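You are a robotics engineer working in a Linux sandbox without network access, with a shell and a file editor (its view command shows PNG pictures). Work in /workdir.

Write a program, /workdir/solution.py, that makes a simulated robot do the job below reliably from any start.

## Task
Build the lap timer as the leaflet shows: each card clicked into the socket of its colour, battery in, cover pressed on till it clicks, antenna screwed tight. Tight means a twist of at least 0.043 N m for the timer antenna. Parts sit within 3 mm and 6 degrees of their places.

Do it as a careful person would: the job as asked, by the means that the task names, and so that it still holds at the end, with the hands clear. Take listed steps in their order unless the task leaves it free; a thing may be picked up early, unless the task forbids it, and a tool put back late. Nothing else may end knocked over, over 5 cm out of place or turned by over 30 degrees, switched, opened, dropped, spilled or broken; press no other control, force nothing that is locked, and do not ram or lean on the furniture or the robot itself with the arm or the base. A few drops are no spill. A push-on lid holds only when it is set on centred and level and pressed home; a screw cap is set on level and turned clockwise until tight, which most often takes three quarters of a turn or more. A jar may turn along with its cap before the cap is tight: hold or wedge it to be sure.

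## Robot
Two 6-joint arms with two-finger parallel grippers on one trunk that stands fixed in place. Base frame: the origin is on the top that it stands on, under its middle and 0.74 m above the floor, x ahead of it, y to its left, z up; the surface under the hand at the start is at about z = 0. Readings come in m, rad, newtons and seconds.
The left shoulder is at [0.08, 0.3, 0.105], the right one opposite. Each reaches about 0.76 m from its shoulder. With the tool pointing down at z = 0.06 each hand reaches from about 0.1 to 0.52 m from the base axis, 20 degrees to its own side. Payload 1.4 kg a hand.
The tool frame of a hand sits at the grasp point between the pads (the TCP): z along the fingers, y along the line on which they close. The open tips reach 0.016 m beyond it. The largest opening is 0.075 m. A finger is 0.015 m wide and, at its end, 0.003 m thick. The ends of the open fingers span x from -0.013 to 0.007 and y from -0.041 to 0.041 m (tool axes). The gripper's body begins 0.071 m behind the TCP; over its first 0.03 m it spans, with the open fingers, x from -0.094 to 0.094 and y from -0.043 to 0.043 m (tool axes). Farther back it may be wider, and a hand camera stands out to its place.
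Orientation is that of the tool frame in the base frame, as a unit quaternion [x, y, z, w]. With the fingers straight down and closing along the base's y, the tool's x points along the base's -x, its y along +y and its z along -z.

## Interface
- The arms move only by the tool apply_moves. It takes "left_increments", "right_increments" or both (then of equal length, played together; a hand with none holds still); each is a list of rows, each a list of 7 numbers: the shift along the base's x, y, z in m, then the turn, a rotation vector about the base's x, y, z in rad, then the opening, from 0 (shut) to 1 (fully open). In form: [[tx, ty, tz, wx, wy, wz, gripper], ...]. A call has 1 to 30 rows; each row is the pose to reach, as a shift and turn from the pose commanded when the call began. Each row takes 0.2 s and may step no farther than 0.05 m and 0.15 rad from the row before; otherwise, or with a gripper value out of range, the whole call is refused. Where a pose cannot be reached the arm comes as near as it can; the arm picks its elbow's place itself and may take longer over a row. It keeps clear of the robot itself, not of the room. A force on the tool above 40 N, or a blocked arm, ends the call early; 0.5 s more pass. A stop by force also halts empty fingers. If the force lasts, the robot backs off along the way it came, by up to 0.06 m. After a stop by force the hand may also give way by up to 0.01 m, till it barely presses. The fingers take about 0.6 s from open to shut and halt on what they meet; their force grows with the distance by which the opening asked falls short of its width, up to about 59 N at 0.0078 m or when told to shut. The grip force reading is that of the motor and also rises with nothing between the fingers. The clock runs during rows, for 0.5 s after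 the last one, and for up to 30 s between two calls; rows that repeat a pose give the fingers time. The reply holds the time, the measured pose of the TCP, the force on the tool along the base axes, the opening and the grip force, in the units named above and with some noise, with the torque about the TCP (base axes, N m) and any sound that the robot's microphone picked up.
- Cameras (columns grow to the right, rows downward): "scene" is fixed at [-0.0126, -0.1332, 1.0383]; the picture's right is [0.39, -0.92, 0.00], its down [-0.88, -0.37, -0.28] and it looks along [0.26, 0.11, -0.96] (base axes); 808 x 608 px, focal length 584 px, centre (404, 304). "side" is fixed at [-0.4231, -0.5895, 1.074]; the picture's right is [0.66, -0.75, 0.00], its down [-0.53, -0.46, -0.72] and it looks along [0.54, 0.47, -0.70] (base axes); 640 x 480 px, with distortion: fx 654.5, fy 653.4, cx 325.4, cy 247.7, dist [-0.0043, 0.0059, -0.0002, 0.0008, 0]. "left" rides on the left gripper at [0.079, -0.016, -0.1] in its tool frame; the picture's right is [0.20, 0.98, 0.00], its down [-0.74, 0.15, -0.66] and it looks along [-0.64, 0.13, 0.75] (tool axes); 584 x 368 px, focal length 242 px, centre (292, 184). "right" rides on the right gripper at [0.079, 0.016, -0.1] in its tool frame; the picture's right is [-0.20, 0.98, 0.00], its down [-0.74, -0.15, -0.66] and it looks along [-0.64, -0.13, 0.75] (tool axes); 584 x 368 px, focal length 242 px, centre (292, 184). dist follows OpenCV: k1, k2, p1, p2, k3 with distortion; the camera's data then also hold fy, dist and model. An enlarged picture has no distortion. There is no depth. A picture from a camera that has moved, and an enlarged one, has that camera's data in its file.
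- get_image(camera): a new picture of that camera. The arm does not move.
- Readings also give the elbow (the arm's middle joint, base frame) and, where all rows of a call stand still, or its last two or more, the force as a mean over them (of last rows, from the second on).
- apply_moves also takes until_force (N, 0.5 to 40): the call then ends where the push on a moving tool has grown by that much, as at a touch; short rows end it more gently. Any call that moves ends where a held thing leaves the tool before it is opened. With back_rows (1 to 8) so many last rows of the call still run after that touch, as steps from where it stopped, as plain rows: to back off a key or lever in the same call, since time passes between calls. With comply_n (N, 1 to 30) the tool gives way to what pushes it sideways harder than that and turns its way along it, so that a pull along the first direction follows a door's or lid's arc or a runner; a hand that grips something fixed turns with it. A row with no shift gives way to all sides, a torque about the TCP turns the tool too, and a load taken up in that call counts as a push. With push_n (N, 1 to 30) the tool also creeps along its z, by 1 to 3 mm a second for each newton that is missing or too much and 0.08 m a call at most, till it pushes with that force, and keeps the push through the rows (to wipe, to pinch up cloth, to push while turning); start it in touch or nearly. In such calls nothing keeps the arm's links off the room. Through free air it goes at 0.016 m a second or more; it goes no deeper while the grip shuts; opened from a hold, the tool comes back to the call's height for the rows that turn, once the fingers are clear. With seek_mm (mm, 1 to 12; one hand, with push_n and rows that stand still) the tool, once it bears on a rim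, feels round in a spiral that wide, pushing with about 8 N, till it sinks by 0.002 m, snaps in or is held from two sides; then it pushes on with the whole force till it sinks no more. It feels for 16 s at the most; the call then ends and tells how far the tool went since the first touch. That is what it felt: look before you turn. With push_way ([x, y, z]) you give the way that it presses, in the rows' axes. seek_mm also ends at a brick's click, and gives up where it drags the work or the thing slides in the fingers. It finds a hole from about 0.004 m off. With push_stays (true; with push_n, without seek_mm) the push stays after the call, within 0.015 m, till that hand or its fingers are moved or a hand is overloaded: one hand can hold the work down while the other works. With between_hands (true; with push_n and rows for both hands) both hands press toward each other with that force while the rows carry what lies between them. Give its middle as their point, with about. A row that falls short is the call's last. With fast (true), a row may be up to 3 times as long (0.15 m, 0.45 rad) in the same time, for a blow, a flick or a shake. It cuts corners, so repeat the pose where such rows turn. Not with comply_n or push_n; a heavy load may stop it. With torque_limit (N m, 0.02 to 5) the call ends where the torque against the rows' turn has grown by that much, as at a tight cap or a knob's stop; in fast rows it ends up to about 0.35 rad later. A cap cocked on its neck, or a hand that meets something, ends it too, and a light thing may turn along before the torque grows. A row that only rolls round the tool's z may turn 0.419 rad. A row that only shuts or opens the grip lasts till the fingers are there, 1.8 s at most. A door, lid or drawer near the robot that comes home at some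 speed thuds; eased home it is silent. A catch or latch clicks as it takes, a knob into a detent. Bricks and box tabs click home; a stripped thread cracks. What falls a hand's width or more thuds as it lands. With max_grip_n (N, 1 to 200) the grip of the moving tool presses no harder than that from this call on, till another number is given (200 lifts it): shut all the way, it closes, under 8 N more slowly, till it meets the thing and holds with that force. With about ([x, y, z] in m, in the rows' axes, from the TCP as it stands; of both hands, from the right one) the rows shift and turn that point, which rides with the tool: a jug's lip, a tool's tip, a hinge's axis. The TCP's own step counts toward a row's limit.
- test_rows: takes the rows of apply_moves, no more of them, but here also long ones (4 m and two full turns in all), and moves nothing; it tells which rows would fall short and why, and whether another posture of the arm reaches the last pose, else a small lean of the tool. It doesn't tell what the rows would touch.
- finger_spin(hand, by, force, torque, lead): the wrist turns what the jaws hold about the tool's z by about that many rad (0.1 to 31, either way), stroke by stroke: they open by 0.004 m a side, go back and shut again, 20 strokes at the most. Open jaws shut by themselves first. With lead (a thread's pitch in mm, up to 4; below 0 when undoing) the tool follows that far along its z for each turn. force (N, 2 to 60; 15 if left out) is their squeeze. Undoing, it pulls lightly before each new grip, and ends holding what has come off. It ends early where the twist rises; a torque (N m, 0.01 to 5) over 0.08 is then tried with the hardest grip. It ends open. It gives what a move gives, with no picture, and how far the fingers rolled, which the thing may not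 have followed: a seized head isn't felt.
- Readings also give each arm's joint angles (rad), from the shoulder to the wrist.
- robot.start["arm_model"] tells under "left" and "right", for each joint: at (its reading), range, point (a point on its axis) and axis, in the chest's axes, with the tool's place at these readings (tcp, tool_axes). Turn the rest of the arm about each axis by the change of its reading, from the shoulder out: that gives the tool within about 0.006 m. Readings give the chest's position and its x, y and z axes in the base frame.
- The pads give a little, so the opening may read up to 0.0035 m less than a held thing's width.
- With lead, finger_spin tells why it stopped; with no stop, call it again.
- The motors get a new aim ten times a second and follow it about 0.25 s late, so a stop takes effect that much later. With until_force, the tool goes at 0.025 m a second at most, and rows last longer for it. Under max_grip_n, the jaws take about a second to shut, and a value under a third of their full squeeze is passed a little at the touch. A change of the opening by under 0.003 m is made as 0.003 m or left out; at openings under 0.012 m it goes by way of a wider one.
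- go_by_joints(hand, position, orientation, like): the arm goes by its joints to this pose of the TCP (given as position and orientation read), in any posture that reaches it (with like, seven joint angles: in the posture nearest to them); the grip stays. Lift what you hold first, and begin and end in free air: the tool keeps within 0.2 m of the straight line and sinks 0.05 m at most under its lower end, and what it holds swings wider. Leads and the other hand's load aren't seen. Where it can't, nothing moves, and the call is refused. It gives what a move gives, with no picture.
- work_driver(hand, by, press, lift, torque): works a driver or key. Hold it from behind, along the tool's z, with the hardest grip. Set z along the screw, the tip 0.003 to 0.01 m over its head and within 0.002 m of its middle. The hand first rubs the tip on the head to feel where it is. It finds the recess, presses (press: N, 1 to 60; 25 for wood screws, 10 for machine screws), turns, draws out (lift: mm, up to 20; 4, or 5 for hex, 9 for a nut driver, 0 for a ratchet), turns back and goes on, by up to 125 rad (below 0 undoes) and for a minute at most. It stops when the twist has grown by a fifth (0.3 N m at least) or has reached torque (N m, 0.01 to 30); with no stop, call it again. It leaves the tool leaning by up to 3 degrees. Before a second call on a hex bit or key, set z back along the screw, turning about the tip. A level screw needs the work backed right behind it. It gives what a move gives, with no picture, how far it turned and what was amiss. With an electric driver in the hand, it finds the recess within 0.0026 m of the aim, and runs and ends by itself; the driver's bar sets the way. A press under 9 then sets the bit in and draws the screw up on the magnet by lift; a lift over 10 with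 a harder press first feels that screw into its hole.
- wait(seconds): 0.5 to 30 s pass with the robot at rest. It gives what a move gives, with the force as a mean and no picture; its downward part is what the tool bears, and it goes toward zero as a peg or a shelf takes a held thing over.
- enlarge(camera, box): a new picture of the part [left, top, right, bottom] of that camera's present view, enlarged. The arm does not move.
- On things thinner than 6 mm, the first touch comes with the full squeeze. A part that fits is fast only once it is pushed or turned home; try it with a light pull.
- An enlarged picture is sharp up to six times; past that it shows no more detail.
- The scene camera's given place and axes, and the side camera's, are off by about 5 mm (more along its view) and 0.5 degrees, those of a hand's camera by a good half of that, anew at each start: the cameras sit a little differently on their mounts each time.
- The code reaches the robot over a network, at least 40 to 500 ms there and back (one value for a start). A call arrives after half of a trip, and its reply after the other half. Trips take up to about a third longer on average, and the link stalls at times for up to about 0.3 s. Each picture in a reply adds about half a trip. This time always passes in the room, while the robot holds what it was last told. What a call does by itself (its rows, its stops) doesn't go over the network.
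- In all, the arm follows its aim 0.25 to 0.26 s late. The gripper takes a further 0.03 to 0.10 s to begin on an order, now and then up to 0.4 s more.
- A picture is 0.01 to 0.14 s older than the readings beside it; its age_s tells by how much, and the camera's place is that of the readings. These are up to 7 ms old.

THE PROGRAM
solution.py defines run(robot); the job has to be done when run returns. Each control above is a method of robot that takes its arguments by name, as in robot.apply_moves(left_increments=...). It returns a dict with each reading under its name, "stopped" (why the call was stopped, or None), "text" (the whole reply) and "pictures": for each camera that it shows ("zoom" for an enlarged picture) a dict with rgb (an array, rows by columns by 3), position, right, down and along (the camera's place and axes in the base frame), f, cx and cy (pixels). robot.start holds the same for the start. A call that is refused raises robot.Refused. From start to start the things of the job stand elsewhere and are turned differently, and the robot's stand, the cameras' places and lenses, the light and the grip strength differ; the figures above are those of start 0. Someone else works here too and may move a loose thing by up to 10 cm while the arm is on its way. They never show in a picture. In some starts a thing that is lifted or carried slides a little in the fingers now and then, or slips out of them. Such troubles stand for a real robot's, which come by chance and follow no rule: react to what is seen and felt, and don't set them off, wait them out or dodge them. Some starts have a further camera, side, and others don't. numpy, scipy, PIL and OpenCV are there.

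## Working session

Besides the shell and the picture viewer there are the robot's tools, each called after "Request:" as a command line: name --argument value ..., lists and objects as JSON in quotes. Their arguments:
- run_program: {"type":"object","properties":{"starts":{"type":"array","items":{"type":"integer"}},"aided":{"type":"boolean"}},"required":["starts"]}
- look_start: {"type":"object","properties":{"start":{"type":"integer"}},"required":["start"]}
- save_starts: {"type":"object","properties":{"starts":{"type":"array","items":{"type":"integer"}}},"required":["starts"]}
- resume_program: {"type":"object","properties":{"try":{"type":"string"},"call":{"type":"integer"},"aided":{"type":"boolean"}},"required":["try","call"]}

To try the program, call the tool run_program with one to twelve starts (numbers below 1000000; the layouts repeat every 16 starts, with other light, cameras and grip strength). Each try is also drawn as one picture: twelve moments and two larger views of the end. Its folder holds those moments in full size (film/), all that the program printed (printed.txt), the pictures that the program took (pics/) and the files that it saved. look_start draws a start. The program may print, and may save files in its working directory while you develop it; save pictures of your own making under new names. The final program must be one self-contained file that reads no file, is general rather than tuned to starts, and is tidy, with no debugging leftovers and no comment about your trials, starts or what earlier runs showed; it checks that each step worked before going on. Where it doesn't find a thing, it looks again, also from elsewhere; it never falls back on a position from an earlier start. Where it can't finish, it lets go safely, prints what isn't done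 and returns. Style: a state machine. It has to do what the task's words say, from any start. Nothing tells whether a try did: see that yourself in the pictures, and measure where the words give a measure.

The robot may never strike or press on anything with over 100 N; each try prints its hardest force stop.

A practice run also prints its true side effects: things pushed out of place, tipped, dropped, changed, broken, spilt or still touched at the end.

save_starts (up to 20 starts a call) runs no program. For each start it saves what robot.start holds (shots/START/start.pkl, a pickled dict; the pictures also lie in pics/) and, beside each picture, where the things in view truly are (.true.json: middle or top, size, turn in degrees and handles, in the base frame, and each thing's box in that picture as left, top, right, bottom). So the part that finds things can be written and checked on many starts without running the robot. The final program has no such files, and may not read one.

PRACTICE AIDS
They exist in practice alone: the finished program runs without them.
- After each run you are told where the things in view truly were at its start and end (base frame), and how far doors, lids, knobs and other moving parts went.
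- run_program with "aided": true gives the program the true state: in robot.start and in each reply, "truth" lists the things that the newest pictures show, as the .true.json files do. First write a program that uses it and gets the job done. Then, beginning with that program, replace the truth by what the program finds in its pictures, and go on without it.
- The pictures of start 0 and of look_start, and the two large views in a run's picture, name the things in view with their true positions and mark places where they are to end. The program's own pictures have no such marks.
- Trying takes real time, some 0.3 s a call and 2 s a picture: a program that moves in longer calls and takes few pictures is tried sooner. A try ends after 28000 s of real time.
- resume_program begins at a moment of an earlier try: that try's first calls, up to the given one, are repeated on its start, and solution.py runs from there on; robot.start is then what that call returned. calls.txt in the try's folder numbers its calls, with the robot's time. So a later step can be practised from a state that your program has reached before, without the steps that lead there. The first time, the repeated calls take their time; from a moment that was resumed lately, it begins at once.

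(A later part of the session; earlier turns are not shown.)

```bash
cd /workdir; cat src/p5*.py
```

```text
# -------------------------------------------------------------------------------------------- eyes

BENCH_AREA = ((-.06, -.48), (.58, .56))
NOTHING = Fit(None, 0., 0)


def better(*fits):
    return max(fits, key=lambda one: one.quality * one.support ** .25)


class Camera:
    """A fixed camera, or the one that rides on an arm."""

    def __init__(self, robot, name, arms, arm=None):
        self.robot, self.name, self.arms, self.arm = robot, name, arms, arm
        self.sample = robot.start['pictures'][name]
        self.gains = white_balance(self.sample)
        self.correction, self.anchored = np.eye(4), False
        self.stated_mount = arm and arm.mount

    @property
    def pose(self):
        return self.arm.tool @ self.arm.mount if self.arm else self.correction @ camera_pose(self.sample)

    def look(self, points=None):
        """A view of all that the camera sees, or one enlarged on some points."""
        size = np.array(self.sample['rgb'].shape[1::-1])
        middle, half = size / 2, size / 2
        if points is not None:
            seen = carry(inv(self.pose), points)
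            pixels = self.sample['f'] * seen[:, :2] / np.maximum(seen[:, 2:], 10 * MM) + (self.sample['cx'], self.sample['cy'])
            low, high = np.clip([pixels.min(0), pixels.max(0)], 0, size)
            half = size / 2 * max(((high - low) / size).max(), 1 / 6)
            middle = np.clip((low + high) / 2, half, size - half)
        corners = [int(round(k)) for k in (*(middle - half), *(middle + half))]
        picture = self.robot.enlarge(camera=self.name, box=corners)['pictures']['zoom']
        if self.arm:
            self.arm.joints = self.arm.inverse(camera_pose(picture) @ inv(self.stated_mount))
        into = inv(self.pose)
        screens = [(hand_shape(arm.width), into @ arm.tool, MM if arm is self.arm else 3 * MM) for arm in self.arms]
        balls = np.hstack([balls for arm in self.arms if arm is not self.arm for balls in arm.balls(arm.joints)[1:]])[0]
        return View(picture, self.gains, self.pose, screens, np.c_[carry(into, balls[:, :3]), .8 * balls[:, 3]])


def surroundings(thing, pose, margin):
    """Points that frame a thing with a margin."""
    return (carry(pose, thing.shape.corners)[:, None] + margin * np.vstack([np.eye(3)[:2], -np.eye(3)[:2]])).reshape(-1, 3)


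def vantages(arm, point, distances, bearings=(-180, 180), elevations=(35, 85), count=50):
    """Free postures in which the arm's camera has a point in view beyond its fingertips."""
    rng, found = arm.rng, []
    for _ in range(6000):
        ray = turn(Z, rng.uniform(*bearings) * DEG) @ turn(Y, -(90 + rng.uniform(*elevations)) * DEG)
        camera = frame(origin=point) @ ray @ turn(Z, rng.uniform(-np.pi, np.pi)) @ frame(origin=(0, 0, -rng.uniform(*distances)))
        tool = camera @ turn(X, -rng.uniform(18, 26) * DEG) @ inv(arm.mount)
        qs = arm.solve([tool], spare=.15) if tool[Z, Z] < -.3 and tool[Z, 3] > 70 * MM else None
        if qs is not None and arm.clearance(qs) > 22 * MM:
            found.append(qs[0])
            if len(found) == count:
                break
    return found


def find_leaflets(view):
    """The leaflets: sheets of paper with bare wood before their feet and none showing through."""
    wood, paper, attitudes = likeness(view.rgb, 'wood'), likeness(view.rgb, 'white'), make_leaflet().attitudes
    feet = np.array([shift(x, y) @ yaw for x in range(350, 640, 6) for y in range(-620, 400, 10) for yaw in attitudes])

    def share(evidence, heights, ys=np.linspace(-200, 200, 15), ahead=0):
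        points = MM * np.array([(LEAFLET_LEAN * z - ahead, y, z) for y in ys for z in heights])
        pixels = view.pixel(carry(inv(view.pose) @ feet, points))
        shown = view.shows(pixels)
        columns, rows = np.moveaxis(pixels.astype(int) * shown[..., None], -1, 0)
        return (np.sum(evidence[rows, columns] * shown, 1) + .5) / (shown.sum(1) + 1)

    scores = (share(wood, [0], ahead=9) * share(paper, [6, 12]) * share(1 - wood, [25, 50, 80]) ** 3
              * share(1 - paper, [2, 6, 10], ys=(-224, 224)))
    found = []
    while scores.max() > .28:
        found.append(make_leaflet())
        found[-1].pose = feet[scores.argmax()]
        scores[np.abs(feet[:, Y, 3] - found[-1].pose[Y, 3]) < .42] = 0
    return found


class Eyes:
    """Finds and measures things, and calibrates the cameras and arms on the timer's base."""

    def __init__(self, robot, arms, timer, rig, things):
        self.arms, self.timer, self.rig, self.things = arms, timer, rig, things
        self.fixed = [Camera(robot, name, arms) for name in ('scene', 'side') if name in robot.start['pictures']]
        self.on = {arm: Camera(robot, arm.side, arms, arm) for arm in arms}
        self.overview, self.first_views = None, {}
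        self.rig_score, self.leaflets = .07, []

    # Finding

    def examine(self, camera, thing, guess, slack):
        """Looks closely for a thing that rests within the slack of a guess. A fallen one may lie anyhow, and be
        partly hidden by other things."""
        view = camera.look(surroundings(thing, guess, slack + 6 * MM))
        region, is_part = (guess[:2, 3] - slack, guess[:2, 3] + slack), isinstance(thing, Part)
        depth = 2 + 8 * np.linalg.norm(view.pose[:3, 3] - guess[:3, 3])
        lean = 8 if is_part else .5

        def matched(pose, others=()):
            seen = fit([view], thing.shape, pose, (7, 7, depth, lean, lean, 8), 1.8 * thing.cell / MM, others, .85 if is_part else 0)
            return seen if seen.support > 40 else NOTHING

        def starts():
            for attitudes in thing.stances:
                height = max(thing.height, thing.fallen * (guess[Z, 3] - attitudes[0][Z, 3]))
                for _, pose in search(view, thing.shape, region, height, attitudes, thing.cell / 2):
                    yield [pose, pose @ turn(Z, np.pi)] if thing is self.timer else [pose]
                if attitudes is thing.attitudes and (camera.arm or thing.fallen or thing.berths):
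                    yield [guess]

        best = NOTHING
        for poses in starts():
            best = better(best, *map(matched, poses))
            if best.quality > .8:
                break
        if best is NOTHING or thing is self.timer:
            return best
        if thing.fallen and best.quality < .8:
            others = [(other.shape, other.pose) for other in around(thing, self.things) if other.shape]
            best = better(best, matched(self.set_down(thing, best.pose, camera), others))
        return best._replace(pose=self.set_down(thing, best.pose, camera))

    def assembly(self, without=None):
        """The shapes and poses of the timer and of what is fitted to it."""
        return [(thing.shape, thing.pose) for thing in self.things if (thing.fitted or thing is self.timer) and thing is not without]

    def set_down(self, thing, pose, camera):
        """Slides a pose along a fixed camera's line of sight until the thing rests on the bench or on top of
        another one. The cover, being hollow, may sink lower over that, and is large enough for this to show."""
        if camera.arm:
            return pose
        level, eye = levelled(pose, pose[Z, 3]), camera.pose[:3, 3]
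        pose = level if apart(level, pose)[1] < 5 * DEG else pose
        points, ray = carry(pose, surface(thing)), (pose[:3, 3] - eye) / (eye[Z] - pose[Z, 3])
        moves = [ray * (points[:, Z].min() - height * MM) for height in range(0, 60, 2)]
        gaps = np.array([min(gaps_to_things(as_balls(points + move), around(thing, self.things))) for move in moves])
        on_top = gaps[0] < -5 * MM and thing.fallen
        rests = (gaps > -MM) | (np.array(moves)[:, Z] > 0) & (thing.name == 'cover')
        return frame(origin=moves[np.argmax(rests) if on_top else 0]) @ pose

    def sifted(self, camera, view, part):
        """The view with wood painted over what cannot be a fallen part: the robot, the obstacles and, away from
        where it was last seen, whatever looks as it did at first."""
        pixels = np.mgrid[:view.size[X]:4, :view.size[Y]:4].T.reshape(-1, 2) + 2
        rays = np.c_[(pixels - view.centre) / view.focal, np.ones(len(pixels))]
        seen = rays * view.pose[Z, 3] / np.maximum(-rays @ view.pose[Z, :3, None], .1)

        def picture(flags):
            return cv2.resize(flags.reshape(-(-view.size[Y] // 4), -1).astype(np.uint8), view.size.tolist()) > 0

        keep = picture(view.uncovered(seen, [(thing.bulk, thing.pose) for thing in (self.rig, *self.leaflets) if thing.pose is not None]))
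        if camera in self.first_views:
            changed = np.linalg.norm(view.rgb - self.first_views[camera].rgb, axis=-1) > 25
            keep &= changed | picture(np.linalg.norm(carry(view.pose, seen) - part.last_seen, axis=1) < np.linalg.norm(part.high) + 15 * MM)
        view = copy.copy(view)
        view.rgb = np.where(keep[..., None], view.rgb, BENCH.astype(np.float32))
        return view

    def spot(self, camera, view, thing):
        """Tries the likeliest places in a wide view. Tells whether the thing was found."""
        best, enough, spacing = NOTHING, .4 if thing is self.timer else .6, .4 * np.linalg.norm(thing.high - thing.low)
        view = self.sifted(camera, view, thing) if thing.fallen else view
        guesses = [(score, guess) for attitudes in thing.stances[:2]
                   for score, guess in search(view, thing.shape, BENCH_AREA, thing.height, attitudes, thing.cell, 15, spacing)
                   if min(gaps_to_things(as_balls(guess[None, :3, 3]), around(thing, [self.rig])), default=1) > 0]
        guesses = [guess for _, guess in sorted(guesses, key=lambda guess: -guess[0])[:3 if thing.fallen else 5]]
        for guess in thing.likely + guesses:
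            best = better(best, self.examine(camera, thing, guess, 12 * MM))
            if best.quality > enough + .15:
                break
        if best.quality > enough:
            thing.pose = best.pose
        return best.quality > enough

    def outlooks(self, points):
        """Gives one camera after another, moving the arms so that each sees something new. After the fixed
        ones come those of the hands, turned on the points."""
        for swing in (REST[0], .3):
            for arm in self.arms:
                arm.rest(swing)
            yield from self.fixed
        for point in points:
            arm = self.arms[int(point[Y] < 0)]
            arm.other.rest()
            for q in vantages(arm, point, (.2, .32), elevations=(55, 90), count=1):
                arm.travel(q)
                yield self.on[arm]

    def find(self, things, points=()):
        """Looks for things until all are found. Gives those that are not."""
        for camera in self.outlooks(points) if things else ():
            view = camera.look()
            things = [thing for thing in things if not self.spot(camera, view, thing)]
            if not things:
                break
        return things

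    def find_obstacles(self, points=()):
        """Looks for the thrust rig and the leaflets of both jobs. Tells whether all of them have been seen well."""
        rig = self.rig
        for camera in self.outlooks(points):
            view = camera.look()
            for score, pose in search(view, rig.shape, ((.1, -.6), (.5, .6)), rig.height, rig.attitudes, rig.cell):
                if score > self.rig_score:
                    self.rig_score, rig.pose = score, pose
            for leaflet in find_leaflets(view):
                if all(apart(leaflet.pose, known.pose)[0] > .42 for known in self.leaflets):
                    self.leaflets.append(leaflet)
                    self.things.append(leaflet)
            if self.rig_score > .18 and len(self.leaflets) > 1:
                return True
        return False

    def look_over(self, parts=()):
        """Folds the arms away and looks over the bench. Gives the parts that have moved since the last such look."""
        for arm in self.arms:
            arm.rest()
        self.first_views = self.first_views or {camera: camera.look() for camera in self.fixed}
        before, view = self.overview, self.fixed[0].look()
        self.overview, moved = view, []
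        for part in parts:
            pixels = view.pixel(carry(inv(view.pose) @ part.pose, .8 * surface(part)))[None]
            if np.mean(np.linalg.norm(view.colours(pixels) - before.colours(pixels), axis=-1) > 40) > .1:
                moved.append(part)
        return moved

    # Calibrating

    def anchor_fixed(self):
        """Corrects the fixed cameras so that they show the timer level on the bench, all in one place."""
        self.timer.pose = levelled(self.timer.pose, self.timer.height)
        for camera in self.fixed:
            seen = self.examine(camera, self.timer, self.timer.pose, 30 * MM)
            if seen.quality > .4 and seen.support > 200 and apart(seen.pose, self.timer.pose)[1] < 5 * DEG:
                camera.correction, camera.anchored = self.timer.pose @ inv(seen.pose) @ camera.correction, True

    def find_fingers(self, arm):
        """Corrects where the hand's camera sits by the outline of the open fingers."""
        camera = self.on[arm]
        close = camera.look(carry(arm.tool, [(0, y, z) for y in (-.055, .055) for z in (-.035, .025)]))
        views = [View(camera.sample, camera.gains, camera.stated_mount), close]
        close.pose, close.screens = camera.stated_mount, []
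        result = fit(views, Shape(finger_solids(FULL_OPENING)), np.eye(4), (3, 3, 3, .25, .25, .25), enough=.7)
        if result.quality > .4:
            arm.mount = inv(result.pose) @ camera.stated_mount

    def calibrate(self):
        """Shows the timer to each hand from varied postures, and solves for the errors of joints and cameras."""
        first, sightings, mounts = self.timer.pose, [], {arm: arm.mount for arm in self.arms}
        for arm in self.arms:
            arm.other.rest()
            choice = vantages(arm, first[:3, 3], (.2, .28 if arm.sign > 0 else .38))
            chosen = []
            while choice and len(chosen) < 7:
                novelty = [min([np.linalg.norm(q - used) for used in chosen], default=-np.linalg.norm(q - arm.joints)) for q in choice]
                chosen.append(choice.pop(int(np.argmax(novelty))))
            for k in range(len(chosen)):
                with contextlib.suppress(Trouble):
                    arm.travel(chosen.pop(int(np.argmin([np.linalg.norm(q - arm.joints) for q in chosen]))))
                if k == 0:
                    self.find_fingers(arm)
                    mounts[arm] = arm.mount
                seen = self.sight_timer(self.on[arm])
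                if seen is not None:
                    sightings.append((arm, arm.joints, seen))
                    self.adjust(first, mounts, sightings)
            if sum(sighting[0] is arm for sighting in sightings) < 3:
                raise Trouble(f'the {arm.side} camera hardly sees the timer')

    def sight_timer(self, camera):
        """The timer's pose in a hand camera that is not calibrated yet, or None."""
        timer, middle = self.timer, self.timer.pose[:2, 3]
        view = camera.look(surroundings(timer, timer.pose, 25 * MM))
        attitudes = [frame(timer.pose[:3, :3]) @ turn(Z, angle * DEG) for angle in range(-8, 9, 2)]
        guesses = [pose for _, pose in search(view, timer.shape, (middle - .05, middle + .05), timer.height, attitudes, 2.5 * MM)]
        for guess in guesses + [timer.pose]:
            seen = fit([view], timer.shape, guess, (10, 10, 10, 2.5, 2.5, 2.5), 8, enough=.5)
            if seen.quality > .5 and seen.support > 150:
                return inv(view.pose) @ seen.pose
        return None

    def adjust(self, timer, mounts, sightings):
        """Sets each arm's joint offsets, camera mount and stand so that all its sightings show the timer in place."""
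        doubts = np.r_[np.repeat([.03, .0006, .005], (6, 3, 3)), .012, .012, .004, .005, .005, .012]
        arm = sightings[-1][0]

        def misfits(scaled):
            errors = scaled * doubts
            arm.offsets, arm.mount, arm.stand = errors[:6], twist(errors[6:12]) @ mounts[arm], twist(errors[12:])
            return np.concatenate([scaled] + [
                untwist(inv(timer) @ arm.stand @ arm.forward(q + arm.offsets) @ arm.mount @ seen)
                / (np.repeat([.8 * MM, .25 * DEG], 3) * np.linalg.norm(seen[:3, 3]) / .22) for by, q, seen in sightings if by is arm])

        misfits(least_squares(misfits, np.zeros(len(doubts)), loss='soft_l1', f_scale=2, xtol=1e-4, ftol=1e-4).x)
        arm.correction = arm.stand

    # Measuring

    @staticmethod
    def fit_held(arm, views, **options):
        """Fits the part in a hand. The fingers centre it and square it along the line they close on, but it
        may have slid between them, or swung round, which takes more than one view to tell."""
        closing, best = np.abs(arm.in_hand[Y, :3]) > .7, NOTHING
        doubt = np.r_[np.where(closing, 1, 4), np.where(closing, 7, 1.5)]
        for swing in (0, 22, -22, 44, -44):
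            guess = arm.tool @ shift(z=9) @ turn(Y, swing * DEG) @ shift(z=-9) @ arm.in_hand
            seen = fit(views, arm.held.shape, guess, doubt, **options)
            if not swing or seen.quality > .5 and seen.support > 1.5 * best.support:
                best = seen
            if best.quality > .35 or len(views) < 2:
                break
        return best

    def measure_held(self, arm):
        """Brings up to date how a part sits in the fingers."""
        seen = self.fit_held(arm, [self.on[arm].look(surroundings(arm.held, arm.tool @ arm.in_hand, 10 * MM))])
        if seen.quality > .4 and seen.support > 20:
            arm.in_hand = inv(arm.tool) @ seen.pose

    def measure_at_timer(self, part, guess):
        """Fits a part near the timer. Each arm is first corrected so that its camera shows the timer in place."""
        fitted = self.assembly(without=self.timer)
        seat = self.timer.pose @ part.seats[0]
        points = np.vstack([surroundings(part, guess, 10 * MM), surroundings(part, shift(z=-15) @ seat, 25 * MM)])
        views = [camera.look(points) for camera in self.fixed if camera.anchored and part.kind in ('cover', 'antenna')]
        for arm in self.arms:
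            if np.abs(arm.joints - REST).max() < .1:
                continue
            view = self.on[arm].look(points)
            seen = fit([view], self.timer.shape, self.timer.pose, (3, 3, 3, .5, .5, .5), others=fitted + [(part.shape, guess)], enough=.45)
            if seen.quality > .3 and seen.support > 30:
                arm.correction = self.timer.pose @ inv(seen.pose) @ arm.correction
                view.pose = self.on[arm].pose
                views.append(view)
        options = dict(others=self.assembly(), enough=.7)
        holder = next((arm for arm in self.arms if arm.held), None)
        return self.fit_held(holder, views, **options) if holder else fit(views, part.shape, guess, (3, 3, 3, 5, 5, 5), **options)
```

```bash
cd /workdir; cat src/p6*.py
```

```text
# ------------------------------------------------------------------------------------------- plans

DOWN = turn(Y, np.pi)
HOVER = 40  # mm above a grip from which the hand looks and comes down
STANDOFF = 45  # mm between the hands before and after a part changes over
TAKING_PLAY = 15 * MM  # how much wider than the part the left hand opens for that

# Tool is where the hand closes, on a part of that width; direct tells that the part need not be laid down again.
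# With a sweep the hand does not close there, but moves by it and so pushes the part along the bench.
Grip = namedtuple('Grip', 'score arm tool opening in_hand width direct sweep', defaults=[None] * 4)


def stroke(pose, heights):
    return [shift(z=height) @ pose for height in heights]


def overlook(grip):
    """The tool's pose and opening from which the hand looks at the part. Narrow fingers would hide it."""
    return (shift(z=HOVER) @ grip.tool, grip.opening) if grip.sweep is None else (shift(z=2 * HOVER) @ grip.tool, 60 * MM)


def lead_in(part):
    """How high above its seat a part is carried in, mm."""
    return 25 if part.kind == 'antenna' else 48


class Planner:
    """Chooses grips and places that the arms reach without touching anything else."""

    def __init__(self, left, right, timer, things):
        self.left, self.right, self.timer, self.things = left, right, timer, things
        self.rng, self.avoided = np.random.default_rng(0), []

    def avoid(self, grip):
        """Counts against a grip that has not worked."""
        self.avoided.append(grip)

    def reaches(self, part, in_hand):
        """The seats that the left hand reaches with a part held like this: (room, roll, pose). The room is that
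        to its own arm or, with a margin, to loose things."""
        loose = [thing for thing in around(part, self.things) if isinstance(thing, Part) and not thing.fitted]
        for seat in part.seats:
            tool = self.timer.pose @ seat @ inv(in_hand)
            qs = self.left.solve(stroke(tool, (-3, lead_in(part))), spare=.04)
            if qs is not None and (part.kind != 'antenna' or tool[:3, X] @ self.timer.pose[:3, X] < .3):
                hand, _, upper_arm = self.left.balls(qs, opening=30 * MM)
                room = min(gap_between(hand, upper_arm), min(gaps_to_things(hand, loose), default=.1) - 5 * MM)
                yield room, np.abs(qs[:, 5]).max(), self.timer.pose @ seat

    def seat_for(self, part, in_hand):
        """The seat that the left hand reaches best with a part held like this, or None."""
        options = [(50 * min(room, .04) - roll, seat) for room, roll, seat in self.reaches(part, in_hand) if room > -5 * MM]
        return max(options, key=lambda option: option[0])[1] if options else None

    @staticmethod
    def takings_from(part, in_hand):
        """The ways to take a part from the right hand in which the hands stand at least square to each other, and
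        the fingers either cross or keep well apart."""
        width, found = part.width(in_hand[Y, :3]), []
        for taking in part.takings:
            tool, taker = in_hand @ taking, hand_balls(part.width(taking[:3, Y]) + TAKING_PLAY, 1)
            crossing = abs(tool[Y, X]) > .9 and tool[X, Z] < -.8 and width > 20 * MM
            gap = gap_between(hand_balls(width, -1)[None], np.c_[carry(tool, taker[:, :3]), taker[:, 3]][None])
            if tool[Z, Z] < .1 and (crossing or gap > 9 * MM):
                found.append(taking)
        return found

    def taking_for(self, part):
        """The plainest way for the left hand to take a part that leaves it room enough at the seat."""
        return max(self.takings_from(part, self.right.in_hand) or part.takings,
                   key=lambda taking: min(max([-1] + [room for room, *_ in self.reaches(part, inv(taking))]), 18 * MM))

    def is_direct(self, arm, part, in_hand):
        """Whether a part held like this can go on toward its seat without being laid down."""
        if arm is self.right:
            return bool(self.takings_from(part, in_hand))
        if part.kind == 'card':
            square = in_hand[Z, X] > .85 and abs(in_hand[Y, Z]) > .9
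        elif part.kind == 'antenna':
            square = -in_hand[Z, Z] > .99
        else:
            square = -in_hand[Z, Z] > .95 and abs(in_hand[Y, Y]) > .9 and abs(in_hand[X, 3]) < 12 * MM
        return square and self.seat_for(part, in_hand) is not None

    @staticmethod
    def tool_poses(part, pose, plain):
        """Ways to close on a resting part from above: (cost, tool, the part's pose once held, width)."""
        level = levelled(pose, pose[Z, 3])
        leans = apart(level, pose)[1] > 4 * DEG
        up = np.abs(level[Z, :3]).argmax()
        low, high = part.blocks[0].T
        bite = min(part.bite * MM, high[up] - low[up] - 1.5 * MM)
        stands, lies = part.kind == 'antenna' and up == Z, part.kind == 'antenna' and up != Z
        slides = ANTENNA_ENDS if lies else {'card': (4.5,), 'cover': (0, -30, 30)}.get(part.kind, (0,))
        for base, yaw in itertools.product((pose, level) if leans else (level,), yaws(20 if stands else 90)):
            axes = base[:3, :3] @ level[:3, :3].T @ (turn(Z, heading(level, up)) @ yaw @ DOWN)[:3, :3]
            closing = np.abs(axes[:, Y] @ base[:3, :3]).argmax()
            width = (part.high - part.low)[closing]
            if width > FULL_OPENING - 12 * MM:
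                continue
            for slide, tilt, rise in itertools.product(slides, (0,) if plain else (0, -12, 12, -24, 24, -34, 34), (0,) if plain else (0, 2, 4)):
                middle = (part.low + part.high) / 2
                if lies:
                    middle[Z], width = slide * MM, ANTENNA_ENDS[slide] * MM
                elif closing != X and up != X:
                    middle[X] = slide * MM
                pad = frame(axes, carry(base, middle)) @ turn(Y, tilt * DEG)
                reach = max(6.7 * np.cos(tilt * DEG) + 6.5 * abs(np.sin(tilt * DEG)), TIPS - 9) * MM
                lift = (part.high - part.low)[up] / 2 - bite + reach + rise * MM
                tool = frame(origin=-lift * axes[:, Z]) @ pad @ shift(-1, 0, -9)
                cost = .04 * abs(tilt) + .6 * rise + .03 * abs(slide) + .7 * (closing == X and part.kind != 'antenna') + leans * (base is level)
                yield cost, tool, base, width

    def grips(self, part, pose, arms, plain=False, direct_only=False):
        found = []
        for cost, tool, base, width in self.tool_poses(part, pose, plain):
            for arm in arms:
                qs = arm.solve(stroke(tool, (0, 8, 20, HOVER)))
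                direct = qs is not None and self.is_direct(arm, part, inv(tool) @ base)
                if qs is None or direct_only and not direct:
                    continue
                for gap, extra in ((7 * MM, 0), (3.5 * MM, 1)):
                    room = arm.clearance(qs, opening=width + 2 * gap, ignore=[part], alone=True) / MM
                    room = min(room, arm.clearance(qs[-1], opening=width + 2 * gap, ignore=[part], alone=True) / MM / 3)
                    if room > .5:
                        score = min(room, 5) + min(arm.spare(qs), .2) * 5 - cost - extra + 4 * direct * (room > 1.2)
                        found.append(Grip(score, arm, tool, width + 2 * gap, inv(tool) @ base, width, direct))
                    if room > 4:
                        break
        return found

    def sweeps(self, part):
        """Shifts that slide a part freely along the bench to where it can be gripped: (merit there, shift)."""
        points, level = carry(part.pose, surface(part)), levelled(part.pose, 0)
        if points[:, Z].min() > 3 * MM or points[:, Z].max() > 45 * MM:
            return
        for yaw, length in itertools.product(yaws(45), (35, 70, 105)):
            step = (turn(Z, heading(level, np.abs(level[Z, :3]).argmax())) @ yaw)[:3, X] * length * MM
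            gaps = np.array([gaps_to_things(as_balls(points + share * step), around(part, self.things)) for share in np.linspace(0, 1, 9)])
            end = frame(origin=step) @ part.pose
            if np.all(gaps >= np.minimum(gaps[0] - MM, 8 * MM)) and end[X, 3] > 20 * MM and abs(end[Y, 3]) < .48:
                grips = self.grips(part, end, (self.left, self.right), plain=True)
                if grips:
                    yield min(max(grip.score for grip in grips), 6) + 100 * min(gaps[-1].min(), .04), step

    def nudges(self, part):
        """Ways to push a part out of a tight place with the fingertips."""
        points, opening, found = carry(part.pose, surface(part)), 4 * MM, []
        leans = [(X, 0), *itertools.product((X, Y), (-15, 15, -30, 30))]
        for (merit, step), arm, aside, yaw, (axis, tilt) in itertools.product(
                self.sweeps(part), (self.left, self.right), (0, -6, 6), yaws(30), leans):
            ahead = step / np.linalg.norm(step)
            tool = turn(Z, np.arctan2(ahead[Y], ahead[X])) @ shift(y=aside) @ yaw @ DOWN @ turn(axis, tilt * DEG) @ shift(-1, 0, -TIPS)
            tool[:3, 3] += (*points.mean(0)[:2], 4 * MM)
            balls = hand_balls(opening, arm.sign)
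            centres = carry(tool, balls[:, :3])
            low = centres[:, Z] - balls[:, 3] < points[:, Z].max()
            tool[:3, 3] -= ahead * ((centres @ ahead + balls[:, 3])[low].max() - (points @ ahead).min() + 5 * MM)
            qs = arm.solve(stroke(tool, (2 * HOVER, HOVER, 20)) + [frame(origin=share * step) @ tool for share in np.linspace(0, 1, 6)])
            if qs is None:
                continue
            gaps = arm.gaps(qs, opening=opening, ignore=[part], alone=True) / MM
            if gaps.min() > 2 and arm.clearance(qs[0], opening=60 * MM, alone=True) > 5 * MM:
                cost = .01 * abs(tilt) + .04 * abs(aside) + .5 * abs(yaw[X, X] * yaw[X, Y])
                found.append(Grip((merit + min(*gaps[:-3], 12)) / 8 - 2.5 - cost, arm, tool, opening, sweep=step))
        return found

    def best_grip(self, part):
        """The best grip or, for want of a good one, nudge, with a leaning toward one that a hand is already over."""
        def merit(grip):
            distance, angle = apart(grip.arm.tool, overlook(grip)[0])
            tried = sum(other.arm is grip.arm and np.all(np.less(apart(other.tool, grip.tool), (15 * MM, 10 * DEG))) for other in self.avoided)
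            return grip.score + (distance < 30 * MM and angle < 15 * DEG) - 3 * tried

        def ranking():
            grips = sorted(self.grips(part, part.pose, (self.left, self.right)), key=merit, reverse=True)
            yield from (grip for grip in grips if merit(grip) > 0)
            yield from sorted([grip for grip in grips if merit(grip) <= 0] + self.nudges(part), key=merit, reverse=True)

        for grip in ranking():
            way = stroke(grip.tool, (HOVER, 20, 8, 0))
            way += [] if grip.sweep is None else [frame(origin=share * grip.sweep) @ grip.tool for share in (.25, .5, .75, 1)]
            if not grip.arm.meets_body(grip.arm.solve(way, spare=0), grip.opening):
                return grip
            self.avoid(grip)
        raise Trouble(f'no hand can get at the {part.name}')

    def free_place(self, arm):
        """Where the arm can set down what it holds so that it can be taken up directly: the tool's pose."""
        part, rng, options = arm.held, self.rng, []
        resting = frame(levelled(DOWN @ arm.in_hand, 0)[:3, :3])
        topples = part.kind == 'card' and abs(resting[Z, Z]) < .5
        if topples:
            resting = turn(X, 40 * DEG) @ resting
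        resting[Z, 3] = -carry(resting, surface(part))[:, Z].min()
        for attempt in range(3000):
            place = frame(origin=(rng.uniform(.1, .42), rng.uniform(-.2, .2), 0))
            pose = place @ turn(Z, rng.uniform(-np.pi, np.pi)) @ resting
            tool = pose @ inv(arm.in_hand)
            room = min(gaps_to_things(as_balls(carry(pose, surface(part))), around(part, self.things)))
            qs = arm.solve(stroke(tool, (0, 15, HOVER)), spare=.1) if room > (30 if topples else 12) * MM else None
            if qs is None or arm.clearance(qs[1:], alone=True) < 8 * MM:
                continue
            grips = [] if topples else self.grips(part, pose, (self.left, self.right), plain=True, direct_only=True)
            merit = max((grip.score for grip in grips), default=-20 * abs(place[Y, 3]))
            options.append((merit + 50 * min(room, .04) - 2 * apart(tool, arm.tool)[0], tool))
            if len(options) > 150 or len(options) > 40 and max(option[0] for option in options) > 10:
                break
        if not options:
            raise Trouble(f'there is no place to lay the {part.name} down')
        return max(options, key=lambda option: option[0])[1]

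    def meeting(self, hold):
        """Postures of the right and the left arm for passing what the right hand holds to a hold on it. The hands
        lean toward each other about alike, and stay low."""
        left, right, rng, options = self.left, self.right, self.rng, []
        passing = inv(right.in_hand @ hold)
        alike = frame(Rotation.align_vectors([(0, 1, 0)], [passing[:3, Z] - (0, 0, 1)])[0].as_matrix())
        for attempt in range(9000):
            place = shift(*rng.uniform((230, -45, 65), (340, 105, 115 + attempt / 45)))
            taking = place @ twist(np.r_[0, 0, 0, rng.normal(0, .3, 3)]) @ turn(Y, rng.uniform(-np.pi, np.pi)) @ alike
            lefts = left.solve([taking @ shift(z=-STANDOFF), taking], spare=.1)
            rights = right.solve([taking @ passing, taking @ passing @ shift(z=-STANDOFF)], spare=.1)
            if rights is None or lefts is None or min(right.clearance(rights, alone=True), left.clearance(lefts, alone=True)) < 18 * MM:
                continue
            options.append((min(right.spare(rights), left.spare(lefts), .3) - 3 * taking[Z, 3], rights[0], lefts[0]))
            if len(options) == 60:
                break
        if not options:
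            raise Trouble('there is no room for the hands to meet')
        return max(options, key=lambda option: option[0])[1:]

    def tucks(self, part, seat):
        """Ways for the left tool, the roomiest first, that dip one corner of the part past the rim, slide it into
        its place and then level the part."""
        left, (dip, inward, beyond, along, across), options = self.left, part.tuck, []
        place = frame(self.timer.pose[:3, :3], seat[:3, 3])
        steps = (1, inward, -3), (1, inward, dip), (1, beyond, dip + .5), (0, .6 * beyond, dip + 1)
        for side in (1, -1):
            corner = frame(origin=(part.high[X], side * part.high[Y], part.low[Z]))
            way = [place @ shift(-offset, -side * offset, part.engage - depth) @ corner @ turn(Y, lean * along * DEG)
                   @ turn(X, -side * lean * across * DEG) @ inv(corner) @ inv(place) @ seat @ inv(left.in_hand)
                   for lean, offset, depth in steps]
            qs = left.solve(way, spare=.02)
            if qs is not None:
                options.append((left.gaps(qs)[-2:].min(), way))
        return [way for room, way in sorted(options, key=lambda option: -option[0]) if room > 0]

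    def lookout(self, part, seat):
        """A posture from which the right camera sees a seat from the battery's end, or None."""
        if part.kind == 'antenna':
            return None
        bearing = heading(self.timer.pose, Z) / DEG
        found = vantages(self.right, seat[:3, 3], (.18, .45), (bearing - 35, bearing + 35), (28, 42), count=60)
        tucks = self.tucks(part, seat)[:1] if part.tuck else []
        tools = stroke(seat @ inv(self.left.in_hand), (0, 35)) + [tool for way in tucks for tool in way]
        busy = np.hstack(self.left.balls(self.left.solve(tools, spare=0)))
        found = [q for q in found if gap_between(busy, np.hstack(self.right.balls(q))) > 2 * ELBOW_ROOM]
        return min(found, key=lambda q: apart(self.right.forward(q) @ self.right.mount, seat)[0], default=None)
```

```bash
cd /workdir; cat src/p7*.py
```

```text
# --------------------------------------------------------------------------------------------- job

State = enum.Enum('State', 'SURVEY CALIBRATE SCOUT CHOOSE FIND APPROACH NUDGE GRASP LAY_DOWN HAND_OVER '
                           'ALIGN INSERT TUCK PRESS TAMP SET_ON SCREW UNSCREW CHECK RECOVER FINISH')
MOST_VISITS = 10  # to any one state for any one part
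FRUITLESS_SEARCH = 2  # counts for so many visits more
HARDEST_PUSH = 30  # N
SLIDING = 8  # mm; a hand that sinks this far past the seat is sliding over its part
TIGHTENING = .1  # N m, with a good margin over what counts as tight
SPINNING_HOLD = 40 * MM  # from the tool to the antenna's middle; held farther out, it would escape the fingers
LEAST_SCREWING = 10  # rad; an antenna that gets tight sooner is cross-threaded


class Job:
    """The state machine. Each state is the method of its name and returns the next state."""

    def __init__(self, robot):
        self.robot = robot
        self.timer, self.holder, self.stand, self.fence, rig = make_timer(), make_holder(), make_stand(), make_fence(), make_rig()
        self.parts = [make_card(colour) for colour in CARD_COLOURS] + [make_battery(), make_cover(), make_antenna(self.holder)]
        self.things = [self.stand, self.fence, rig, self.timer, self.holder, *self.parts]
        self.arms = self.left, self.right = [Arm(robot, side, self.things) for side in ('left', 'right')]
        self.left.other, self.right.other = self.right, self.left
        self.eyes = Eyes(robot, self.arms, self.timer, rig, self.things)
        self.planner = Planner(self.left, self.right, self.timer, self.things)
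        self.part = self.grip = self.seat = self.failed = None
        self.state, self.visits, self.rolled, self.felt_home = State.SURVEY, Counter(), 0, False

    def run(self):
        while self.state is not State.FINISH and self.visits[self.state, self.part] < MOST_VISITS:
            self.visits[self.state, self.part] += 1
            try:
                self.state = getattr(self, self.state.name.lower())()
            except Exception as trouble:  # whatever it is, the hands must not be left in the work
                print(f'Trying again, as {trouble}.')
                if self.state is not State.RECOVER:
                    self.failed, self.state = self.state, State.RECOVER
        self.finish()

    # Getting to know the bench

    def survey(self):
        """Folds the arms away and finds everything on the bench."""
        if self.eyes.overview is None:
            for arm in self.arms:
                arm.play(arm.spaced([arm.joints, arm.joints - (0, .14, 0, 0, 0, 0), REST], .04))
        self.eyes.look_over()
        if self.eyes.find([self.timer]):
            raise Trouble('the timer is not in sight')
        self.eyes.anchor_fixed()
        self.eyes.look_over()
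        if not self.eyes.find_obstacles():
            self.fence.pose = shift(y=self.timer.pose[Y, 3] / MM - 300)
        self.eyes.find([self.holder, *self.parts])
        return State.CALIBRATE

    def calibrate(self):
        self.eyes.calibrate()
        self.stand.pose = levelled(self.left.stand, 0)
        return State.CHOOSE if self.fence.pose is None else State.SCOUT

    def scout(self):
        """Looks over the fence, with a hand's camera, for obstacles that the fixed cameras do not show."""
        self.eyes.find_obstacles([(x, y, .1) for x in (.25, .45, .35) for y in (-.3, -.2, -.4)])
        self.fence.pose = None
        return State.CHOOSE

    def choose(self):
        """Takes the next part in the leaflet's order, and follows any that have been moved."""
        waiting = [part for part in self.parts if not part.fitted]
        if not waiting:
            return State.FINISH
        self.part = waiting[0]
        for part in self.eyes.look_over(around(None, waiting)):
            part.lose(part.pose, fallen=False)
        unseen = [part for part in waiting if part.pose is None]
        self.eyes.find(unseen, [pose[:3, 3] for part in unseen for pose in part.likely])
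        return State.FIND if self.part.pose is None else State.APPROACH

    def find(self):
        """Looks for the part from everywhere. If it is not seen, it may not be lying as it should."""
        part = self.part
        if part.pose is not None:
            part.lose(part.pose, fallen=False)
        elsewhere = [(x, y, 0) for y in (.05, .25, .45, -.1, -.3) for x in (.12, .38) if part.fallen]
        if self.eyes.find([part], [part.last_seen] * 3 + elsewhere):
            part.fallen = True
            self.visits[State.FIND, part] += FRUITLESS_SEARCH
            raise Trouble(f'the {part.name} is not in sight')
        return State.APPROACH

    # Picking up

    def approach(self):
        """Brings a hand over the part and sees from there how it lies."""
        part = self.part
        for arm in self.arms:
            arm.correction = arm.stand
        grip = self.grip = self.planner.best_grip(part)
        for _ in range(4):
            arm = grip.arm
            arm.other.rest()
            over, arm.opening = overlook(grip)
            arm.travel(arm.solve([over], spare=0)[0])
            seen = self.eyes.examine(self.eyes.on[arm], part, part.pose, 15 * MM)
            if seen.quality < .5:
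                self.planner.avoid(grip)
                return State.FIND
            drift = seen.pose[:3, 3] - part.pose[:3, 3]
            trusted = np.array([np.linalg.norm(drift[:2]) < 15 * MM] * 2 + [abs(drift[Z]) < 9 * MM])
            local = frame(origin=-drift * trusted)
            part.pose, arm.correction = local @ seen.pose, local @ arm.correction
            grip = self.grip = self.planner.best_grip(part)
            distance, angle = apart(arm.tool, overlook(grip)[0])
            if grip.arm is arm and distance < 15 * MM and angle < 15 * DEG:
                return State.GRASP if grip.sweep is None else State.NUDGE
        raise Trouble(f'there is no steady view of the {part.name}')

    def come_down(self):
        grip, arm = self.grip, self.grip.arm
        arm.opening = grip.opening
        arm.settle(shift(z=self.part.bite + 8) @ grip.tool, 2.5 * MM)
        arm.glide(shift(z=1.5) @ grip.tool)
        arm.settle(grip.tool, 1.2 * MM)

    def nudge(self):
        """Pushes the part along the bench to where a hand can get at it."""
        grip, arm = self.grip, self.grip.arm
        arm.grip(grip.opening)
        self.come_down()
        arm.glide(frame(origin=grip.sweep) @ grip.tool, step=4 * MM)
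        back = frame(origin=.9 * grip.sweep) @ grip.tool
        arm.glide(back, shift(z=HOVER) @ back)
        self.part.pose = frame(origin=grip.sweep) @ self.part.pose
        self.planner.avoid(grip)
        return State.FIND

    def grasp(self):
        """Comes down, closes on the part and lifts it."""
        part, grip, arm = self.part, self.grip, self.grip.arm
        self.come_down()
        arm.grip(0, max_grip_n=part.squeeze)
        if abs(arm.width - grip.width + MM) > 4 * MM:
            part.fallen = True
            raise Trouble(f'the {arm.side} hand missed the {part.name}')
        arm.held, arm.in_hand, arm.held_width = part, grip.in_hand, grip.width
        arm.glide(shift(z=HOVER) @ grip.tool)
        self.eyes.measure_held(arm)
        arm.correction = arm.stand
        return self.onward(arm) if grip.direct else State.LAY_DOWN

    def onward(self, arm):
        return State.HAND_OVER if arm is self.right else State.ALIGN

    def lay_down(self):
        """Sets the part down where the proper hand can take it."""
        arm, part = self.left if self.left.held else self.right, self.part
        arm.other.rest()
        tool = self.planner.free_place(arm)
        arm.travel(arm.solve([shift(z=HOVER) @ tool])[0])
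        self.eyes.measure_held(arm)
        tool = shift(z=.5 - carry(tool @ arm.in_hand, surface(arm.held))[:, Z].min() / MM) @ tool
        arm.glide(shift(z=2) @ tool)
        with contextlib.suppress(Blocked):
            arm.settle(tool, 1.5 * MM)
        self.let_go(arm, 7 * MM)
        arm.glide(arm.tool @ shift(z=-20), shift(z=20) @ arm.tool @ shift(z=-20))
        part.fallen = part.pose[Z, Z] < .95
        if part.fallen:
            return State.FIND
        part.pose = levelled(part.pose, part.height)
        return State.APPROACH

    @staticmethod
    def let_go(arm, gap):
        arm.held.pose, arm.held = arm.tool @ arm.in_hand, None
        arm.grip(arm.held_width + 2 * gap)

    def hand_over(self):
        """The left hand takes a card by its faces, or a part that has tumbled by its top, from the right hand."""
        left, right, part = self.left, self.right, self.part
        hold = self.planner.taking_for(part)
        width = part.width(hold[:3, Y])
        left.rest()
        giving, taking = self.planner.meeting(hold)
        right.travel(giving)
        left.opening = width + TAKING_PLAY
        left.travel(taking)
        self.eyes.measure_held(right)
        pose = right.tool @ right.in_hand
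        for standoff in (22, 0):
            view = self.eyes.on[left].look(surroundings(part, pose, 14 * MM))
            seen = fit([view], part.shape, pose, (3, 3, 3, 1, 1, 1), enough=.6)
            pose = seen.pose if seen.quality > .3 else pose
            left.settle(pose @ hold @ shift(z=-standoff), 3 * MM if standoff else MM)
        left.grip(0, max_grip_n=200 if part.kind == 'card' else part.squeeze)
        if abs(left.width - width + MM) > 4 * MM:
            raise Trouble(f'the left hand missed the {part.name}')
        self.let_go(right, 8 * MM)
        left.held, left.in_hand, left.held_width = part, inv(hold), width
        right.glide(right.tool @ shift(z=-STANDOFF))
        left.glide(left.tool @ shift(z=-20))
        self.eyes.measure_held(left)
        return State.ALIGN

    # Fitting

    def over_seat(self, height):
        """The left tool's pose that holds the part so many mm above its seat."""
        return shift(z=height) @ self.seat @ inv(self.left.in_hand)

    def height(self):
        """How many mm the part in the left hand is above its seat."""
        return ((self.left.tool @ self.left.in_hand)[Z, 3] - self.seat[Z, 3]) / MM

    def check_hold(self):
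        if not self.planner.is_direct(self.left, self.part, self.left.in_hand):
            raise Trouble(f'the {self.part.name} has slid too far in the fingers')

    def sight_held(self):
        """Sees from both hands where the part is, near its seat. Gives its pose."""
        left = self.left
        seen = self.eyes.measure_at_timer(self.part, left.tool @ left.in_hand)
        if seen.quality < .35:
            raise Trouble(f'the {self.part.name} is not seen in the hand')
        left.in_hand = inv(left.tool) @ seen.pose
        self.check_hold()
        return seen.pose

    def has_entered(self):
        """Whether the part has got past the rim of its seat. If it seems not, it may have slid in the fingers."""
        rim = self.part.engage - 1.4
        if self.height() > rim:
            self.sight_held()
        return self.height() < rim

    def align(self):
        """Holds the part just over its seat, as seen from both hands."""
        part, left, right = self.part, self.left, self.right
        self.seat = self.planner.seat_for(part, left.in_hand)
        if self.seat is None:
            return State.LAY_DOWN
        distance, angle = apart(left.tool, self.over_seat(lead_in(part)))
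        if distance > 15 * MM or angle > 10 * DEG:
            right.rest()
            left.travel(left.solve([self.over_seat(lead_in(part))], spare=0)[0])
            lookout = self.planner.lookout(part, self.seat)
            if lookout is not None:
                right.travel(lookout)
        self.eyes.measure_held(left)
        self.check_hold()
        left.settle(self.over_seat(lead_in(part) - 5), 4 * MM)
        left.glide(self.over_seat(part.engage + 7))
        for _ in range(4):
            distance, angle = apart(self.sight_held(), shift(z=part.engage + 5) @ self.seat)
            if distance < 3.5 * MM and angle < 2 * DEG:
                left.settle(self.over_seat(part.engage + 2), .5 * MM, left.in_hand)
                return State.SET_ON if part.kind == 'antenna' else State.TUCK if part.tuck else State.INSERT
            left.settle(self.over_seat(part.engage + 5), 1.5 * MM)
        raise Trouble(f'the {part.name} does not line up')

    def insert(self):
        """Lowers a card into its slot. If it lands on the rim, sees where it is and tries again from there."""
        part, left = self.part, self.left
        left.heard = ''
        for _ in range(4):
            left.glide(self.over_seat(0), step=2 * MM)
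            if self.has_entered():
                return State.PRESS
            left.glide(shift(z=3) @ left.tool)
            left.settle(self.over_seat(part.engage + 2), .5 * MM, left.in_hand)
        raise Trouble(f'the {part.name} stands on the rim of its socket')

    def tuck(self):
        """Works the battery or the cover in, corner first, by another corner each time."""
        part, left = self.part, self.left
        left.heard, ways = '', self.planner.tucks(part, self.seat)
        if ways:
            way = ways[(self.visits[State.TUCK, part] - 1) % len(ways)]
            left.settle(way[0], MM, left.in_hand)
            if left.glide(*way[1:], step=MM):
                raise Trouble(f'the {part.name} could not be tucked in')
        left.glide(self.over_seat(0), step=2 * MM)
        if part.kind == 'battery' and self.height() > part.engage - 2:
            raise Trouble('the battery stands on the rim of its bay')
        return State.PRESS

    def press(self):
        """Pushes the part home, and lets go of it there."""
        part, left = self.part, self.left
        for force in (part.push, HARDEST_PUSH):
            left.push(force)
            self.felt_home = self.height() < 2.5 and (left.clicked or part.kind == 'battery')
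            if self.felt_home or self.height() < -SLIDING:
                break
        left.ease_off()
        if self.height() > 2.5:
            raise Trouble(f'the {part.name} did not go home')
        self.let_go(left, 4 * MM)
        left.glide(shift(z=35 - self.height()) @ left.tool)
        return State.CHECK

    def tamp(self):
        """Bears on top of a part that is in place but has not clicked."""
        part, left = self.part, self.left
        top = carry(self.seat, surface(part))[:, Z].max()
        tool = frame(self.over_seat(0)[:3, :3], (*self.seat[:2, 3], top)) @ shift(-1, 0, -TIPS)
        left.grip(8 * MM)
        left.settle(shift(z=part.engage + 4) @ tool, 1.5 * MM)
        left.glide(tool, step=2 * MM)
        left.push(HARDEST_PUSH)
        left.ease_off()
        self.felt_home = left.clicked
        left.glide(shift(z=25) @ tool)
        left.grip(40 * MM)
        return State.CHECK

    def set_on(self):
        """Lowers the antenna over its stud."""
        left = self.left
        left.glide(self.over_seat(0), step=2 * MM)
        left.push(self.part.push, rows=5)
        if not self.has_entered():
            raise Trouble('the antenna did not go over its stud')
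        if left.in_hand[Z, 3] > SPINNING_HOLD + 3 * MM:
            left.ease_off()
            self.let_go(left, 8 * MM)
        left.in_hand[Z, 3] = min(left.in_hand[Z, 3], SPINNING_HOLD)
        self.rolled = 0
        return State.SCREW

    def spin(self, **options):
        """Spins the antenna with the left fingers, from a fresh hold unless they have one. Gives the reply."""
        left = self.left
        if not left.held:
            left.grip(40 * MM)
            left.regain_aim()
            left.settle(self.over_seat(2), 2 * MM)
        left.held, self.part.pose = None, self.seat
        reply = self.robot.finger_spin(hand='left', force=20, **options)
        left.take(reply, freely=False)
        return reply

    def screw(self):
        """Spins the antenna on until the twist stalls the fingers twice."""
        left, stalls = self.left, 0
        for _ in range(12):
            reply = self.spin(by=4.5, torque=TIGHTENING, lead=1)
            stalled, escaped = (word in (reply['stopped'] or '') for word in ('twist', 'nothing'))
            self.rolled += reply['fingers rolled']
            stalls = stalls + 1 if stalled and reply['fingers rolled'] < .7 else 0
            if stalls == 2 or escaped:
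                break
        self.felt_home = stalls == 2 and self.rolled > LEAST_SCREWING
        if not (self.felt_home or escaped):
            return State.UNSCREW
        left.grip(40 * MM)
        left.regain_aim()
        left.glide(shift(z=35) @ left.tool)
        return State.CHECK

    def unscrew(self):
        """Takes off an antenna that has jammed early, or that turns without getting tight."""
        part, left = self.part, self.left
        self.spin(by=-min(self.rolled, 20) - 4, lead=-1)
        left.grip(0, max_grip_n=part.squeeze)
        left.regain_aim()
        if left.width < left.held_width / 2:
            part.fallen = True
            self.withdraw(left)
            return State.FIND
        left.held = part
        left.glide(shift(z=15) @ left.tool)
        self.eyes.measure_held(left)
        return State.ALIGN

    def check(self):
        """Sees that the part sits in its place. If it does not, it is taken up again."""
        part = self.part
        seen = self.eyes.measure_at_timer(part, self.seat)
        distance, angle = apart(self.seat, seen.pose)
        in_place = seen.quality > .3 and distance < 5.5 * MM and angle < 5.5 * DEG
        if self.felt_home and (in_place or seen.quality <= .3):
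            part.pose, part.fitted = self.seat, True
            return State.CHOOSE
        if in_place and part.kind == 'antenna':
            return State.SCREW
        centred = np.linalg.norm((seen.pose - self.seat)[:2, 3]) < 2.3 * MM
        if in_place and centred and self.visits[State.TAMP, part] < self.visits[State.PRESS, part]:
            return State.TAMP
        part.pose, part.fallen = seen.pose, True
        return State.APPROACH if seen.quality > .3 else State.FIND

    # When things go wrong

    def recover(self):
        """Draws the hands back and picks the job up again from what they hold."""
        if self.part is None or self.failed in (State.SCREW, State.UNSCREW, State.CHECK):
            return self.failed
        if self.failed in (State.APPROACH, State.NUDGE, State.GRASP) and self.grip:
            self.planner.avoid(self.grip)
        for arm in self.arms:
            self.withdraw(arm)
        holder = next((arm for arm in self.arms if arm.held), None)
        if holder is None:
            return State.CHOOSE if self.part.fitted else State.FIND
        fit_to_go_on = self.planner.is_direct(holder, self.part, holder.in_hand) and self.failed is not State.LAY_DOWN
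        return self.onward(holder) if fit_to_go_on and self.visits[self.onward(holder), self.part] % 3 else State.LAY_DOWN

    def withdraw(self, arm):
        """Opens an empty hand, and backs a hand away from whatever it is at."""
        if not arm.held and arm.opening == 0:
            arm.grip(min(arm.width + 16 * MM, FULL_OPENING))
        if arm.clearance(arm.joints) < 15 * MM:
            way = shift(z=30) @ arm.tool if arm.tool[Z, Z] < -.9 else arm.tool @ shift(z=-STANDOFF)
            if arm.solve([way], spare=.01) is not None:
                arm.glide(way)

    def finish(self):
        """Leaves the hands empty and clear, and tells what is not done."""
        for arm in sorted(self.arms, key=lambda arm: not arm.held):
            with contextlib.suppress(Trouble, self.robot.Refused):
                self.withdraw(arm)
                if arm.held:
                    self.lay_down()
            with contextlib.suppress(Trouble, self.robot.Refused):
                arm.rest()
        missing = [part.name for part in self.parts if not part.fitted]
        print('Not fitted: ' + ', '.join(missing) + '.' if missing else 'The lap timer is built.')


def run(robot):
    Job(robot).run()
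```

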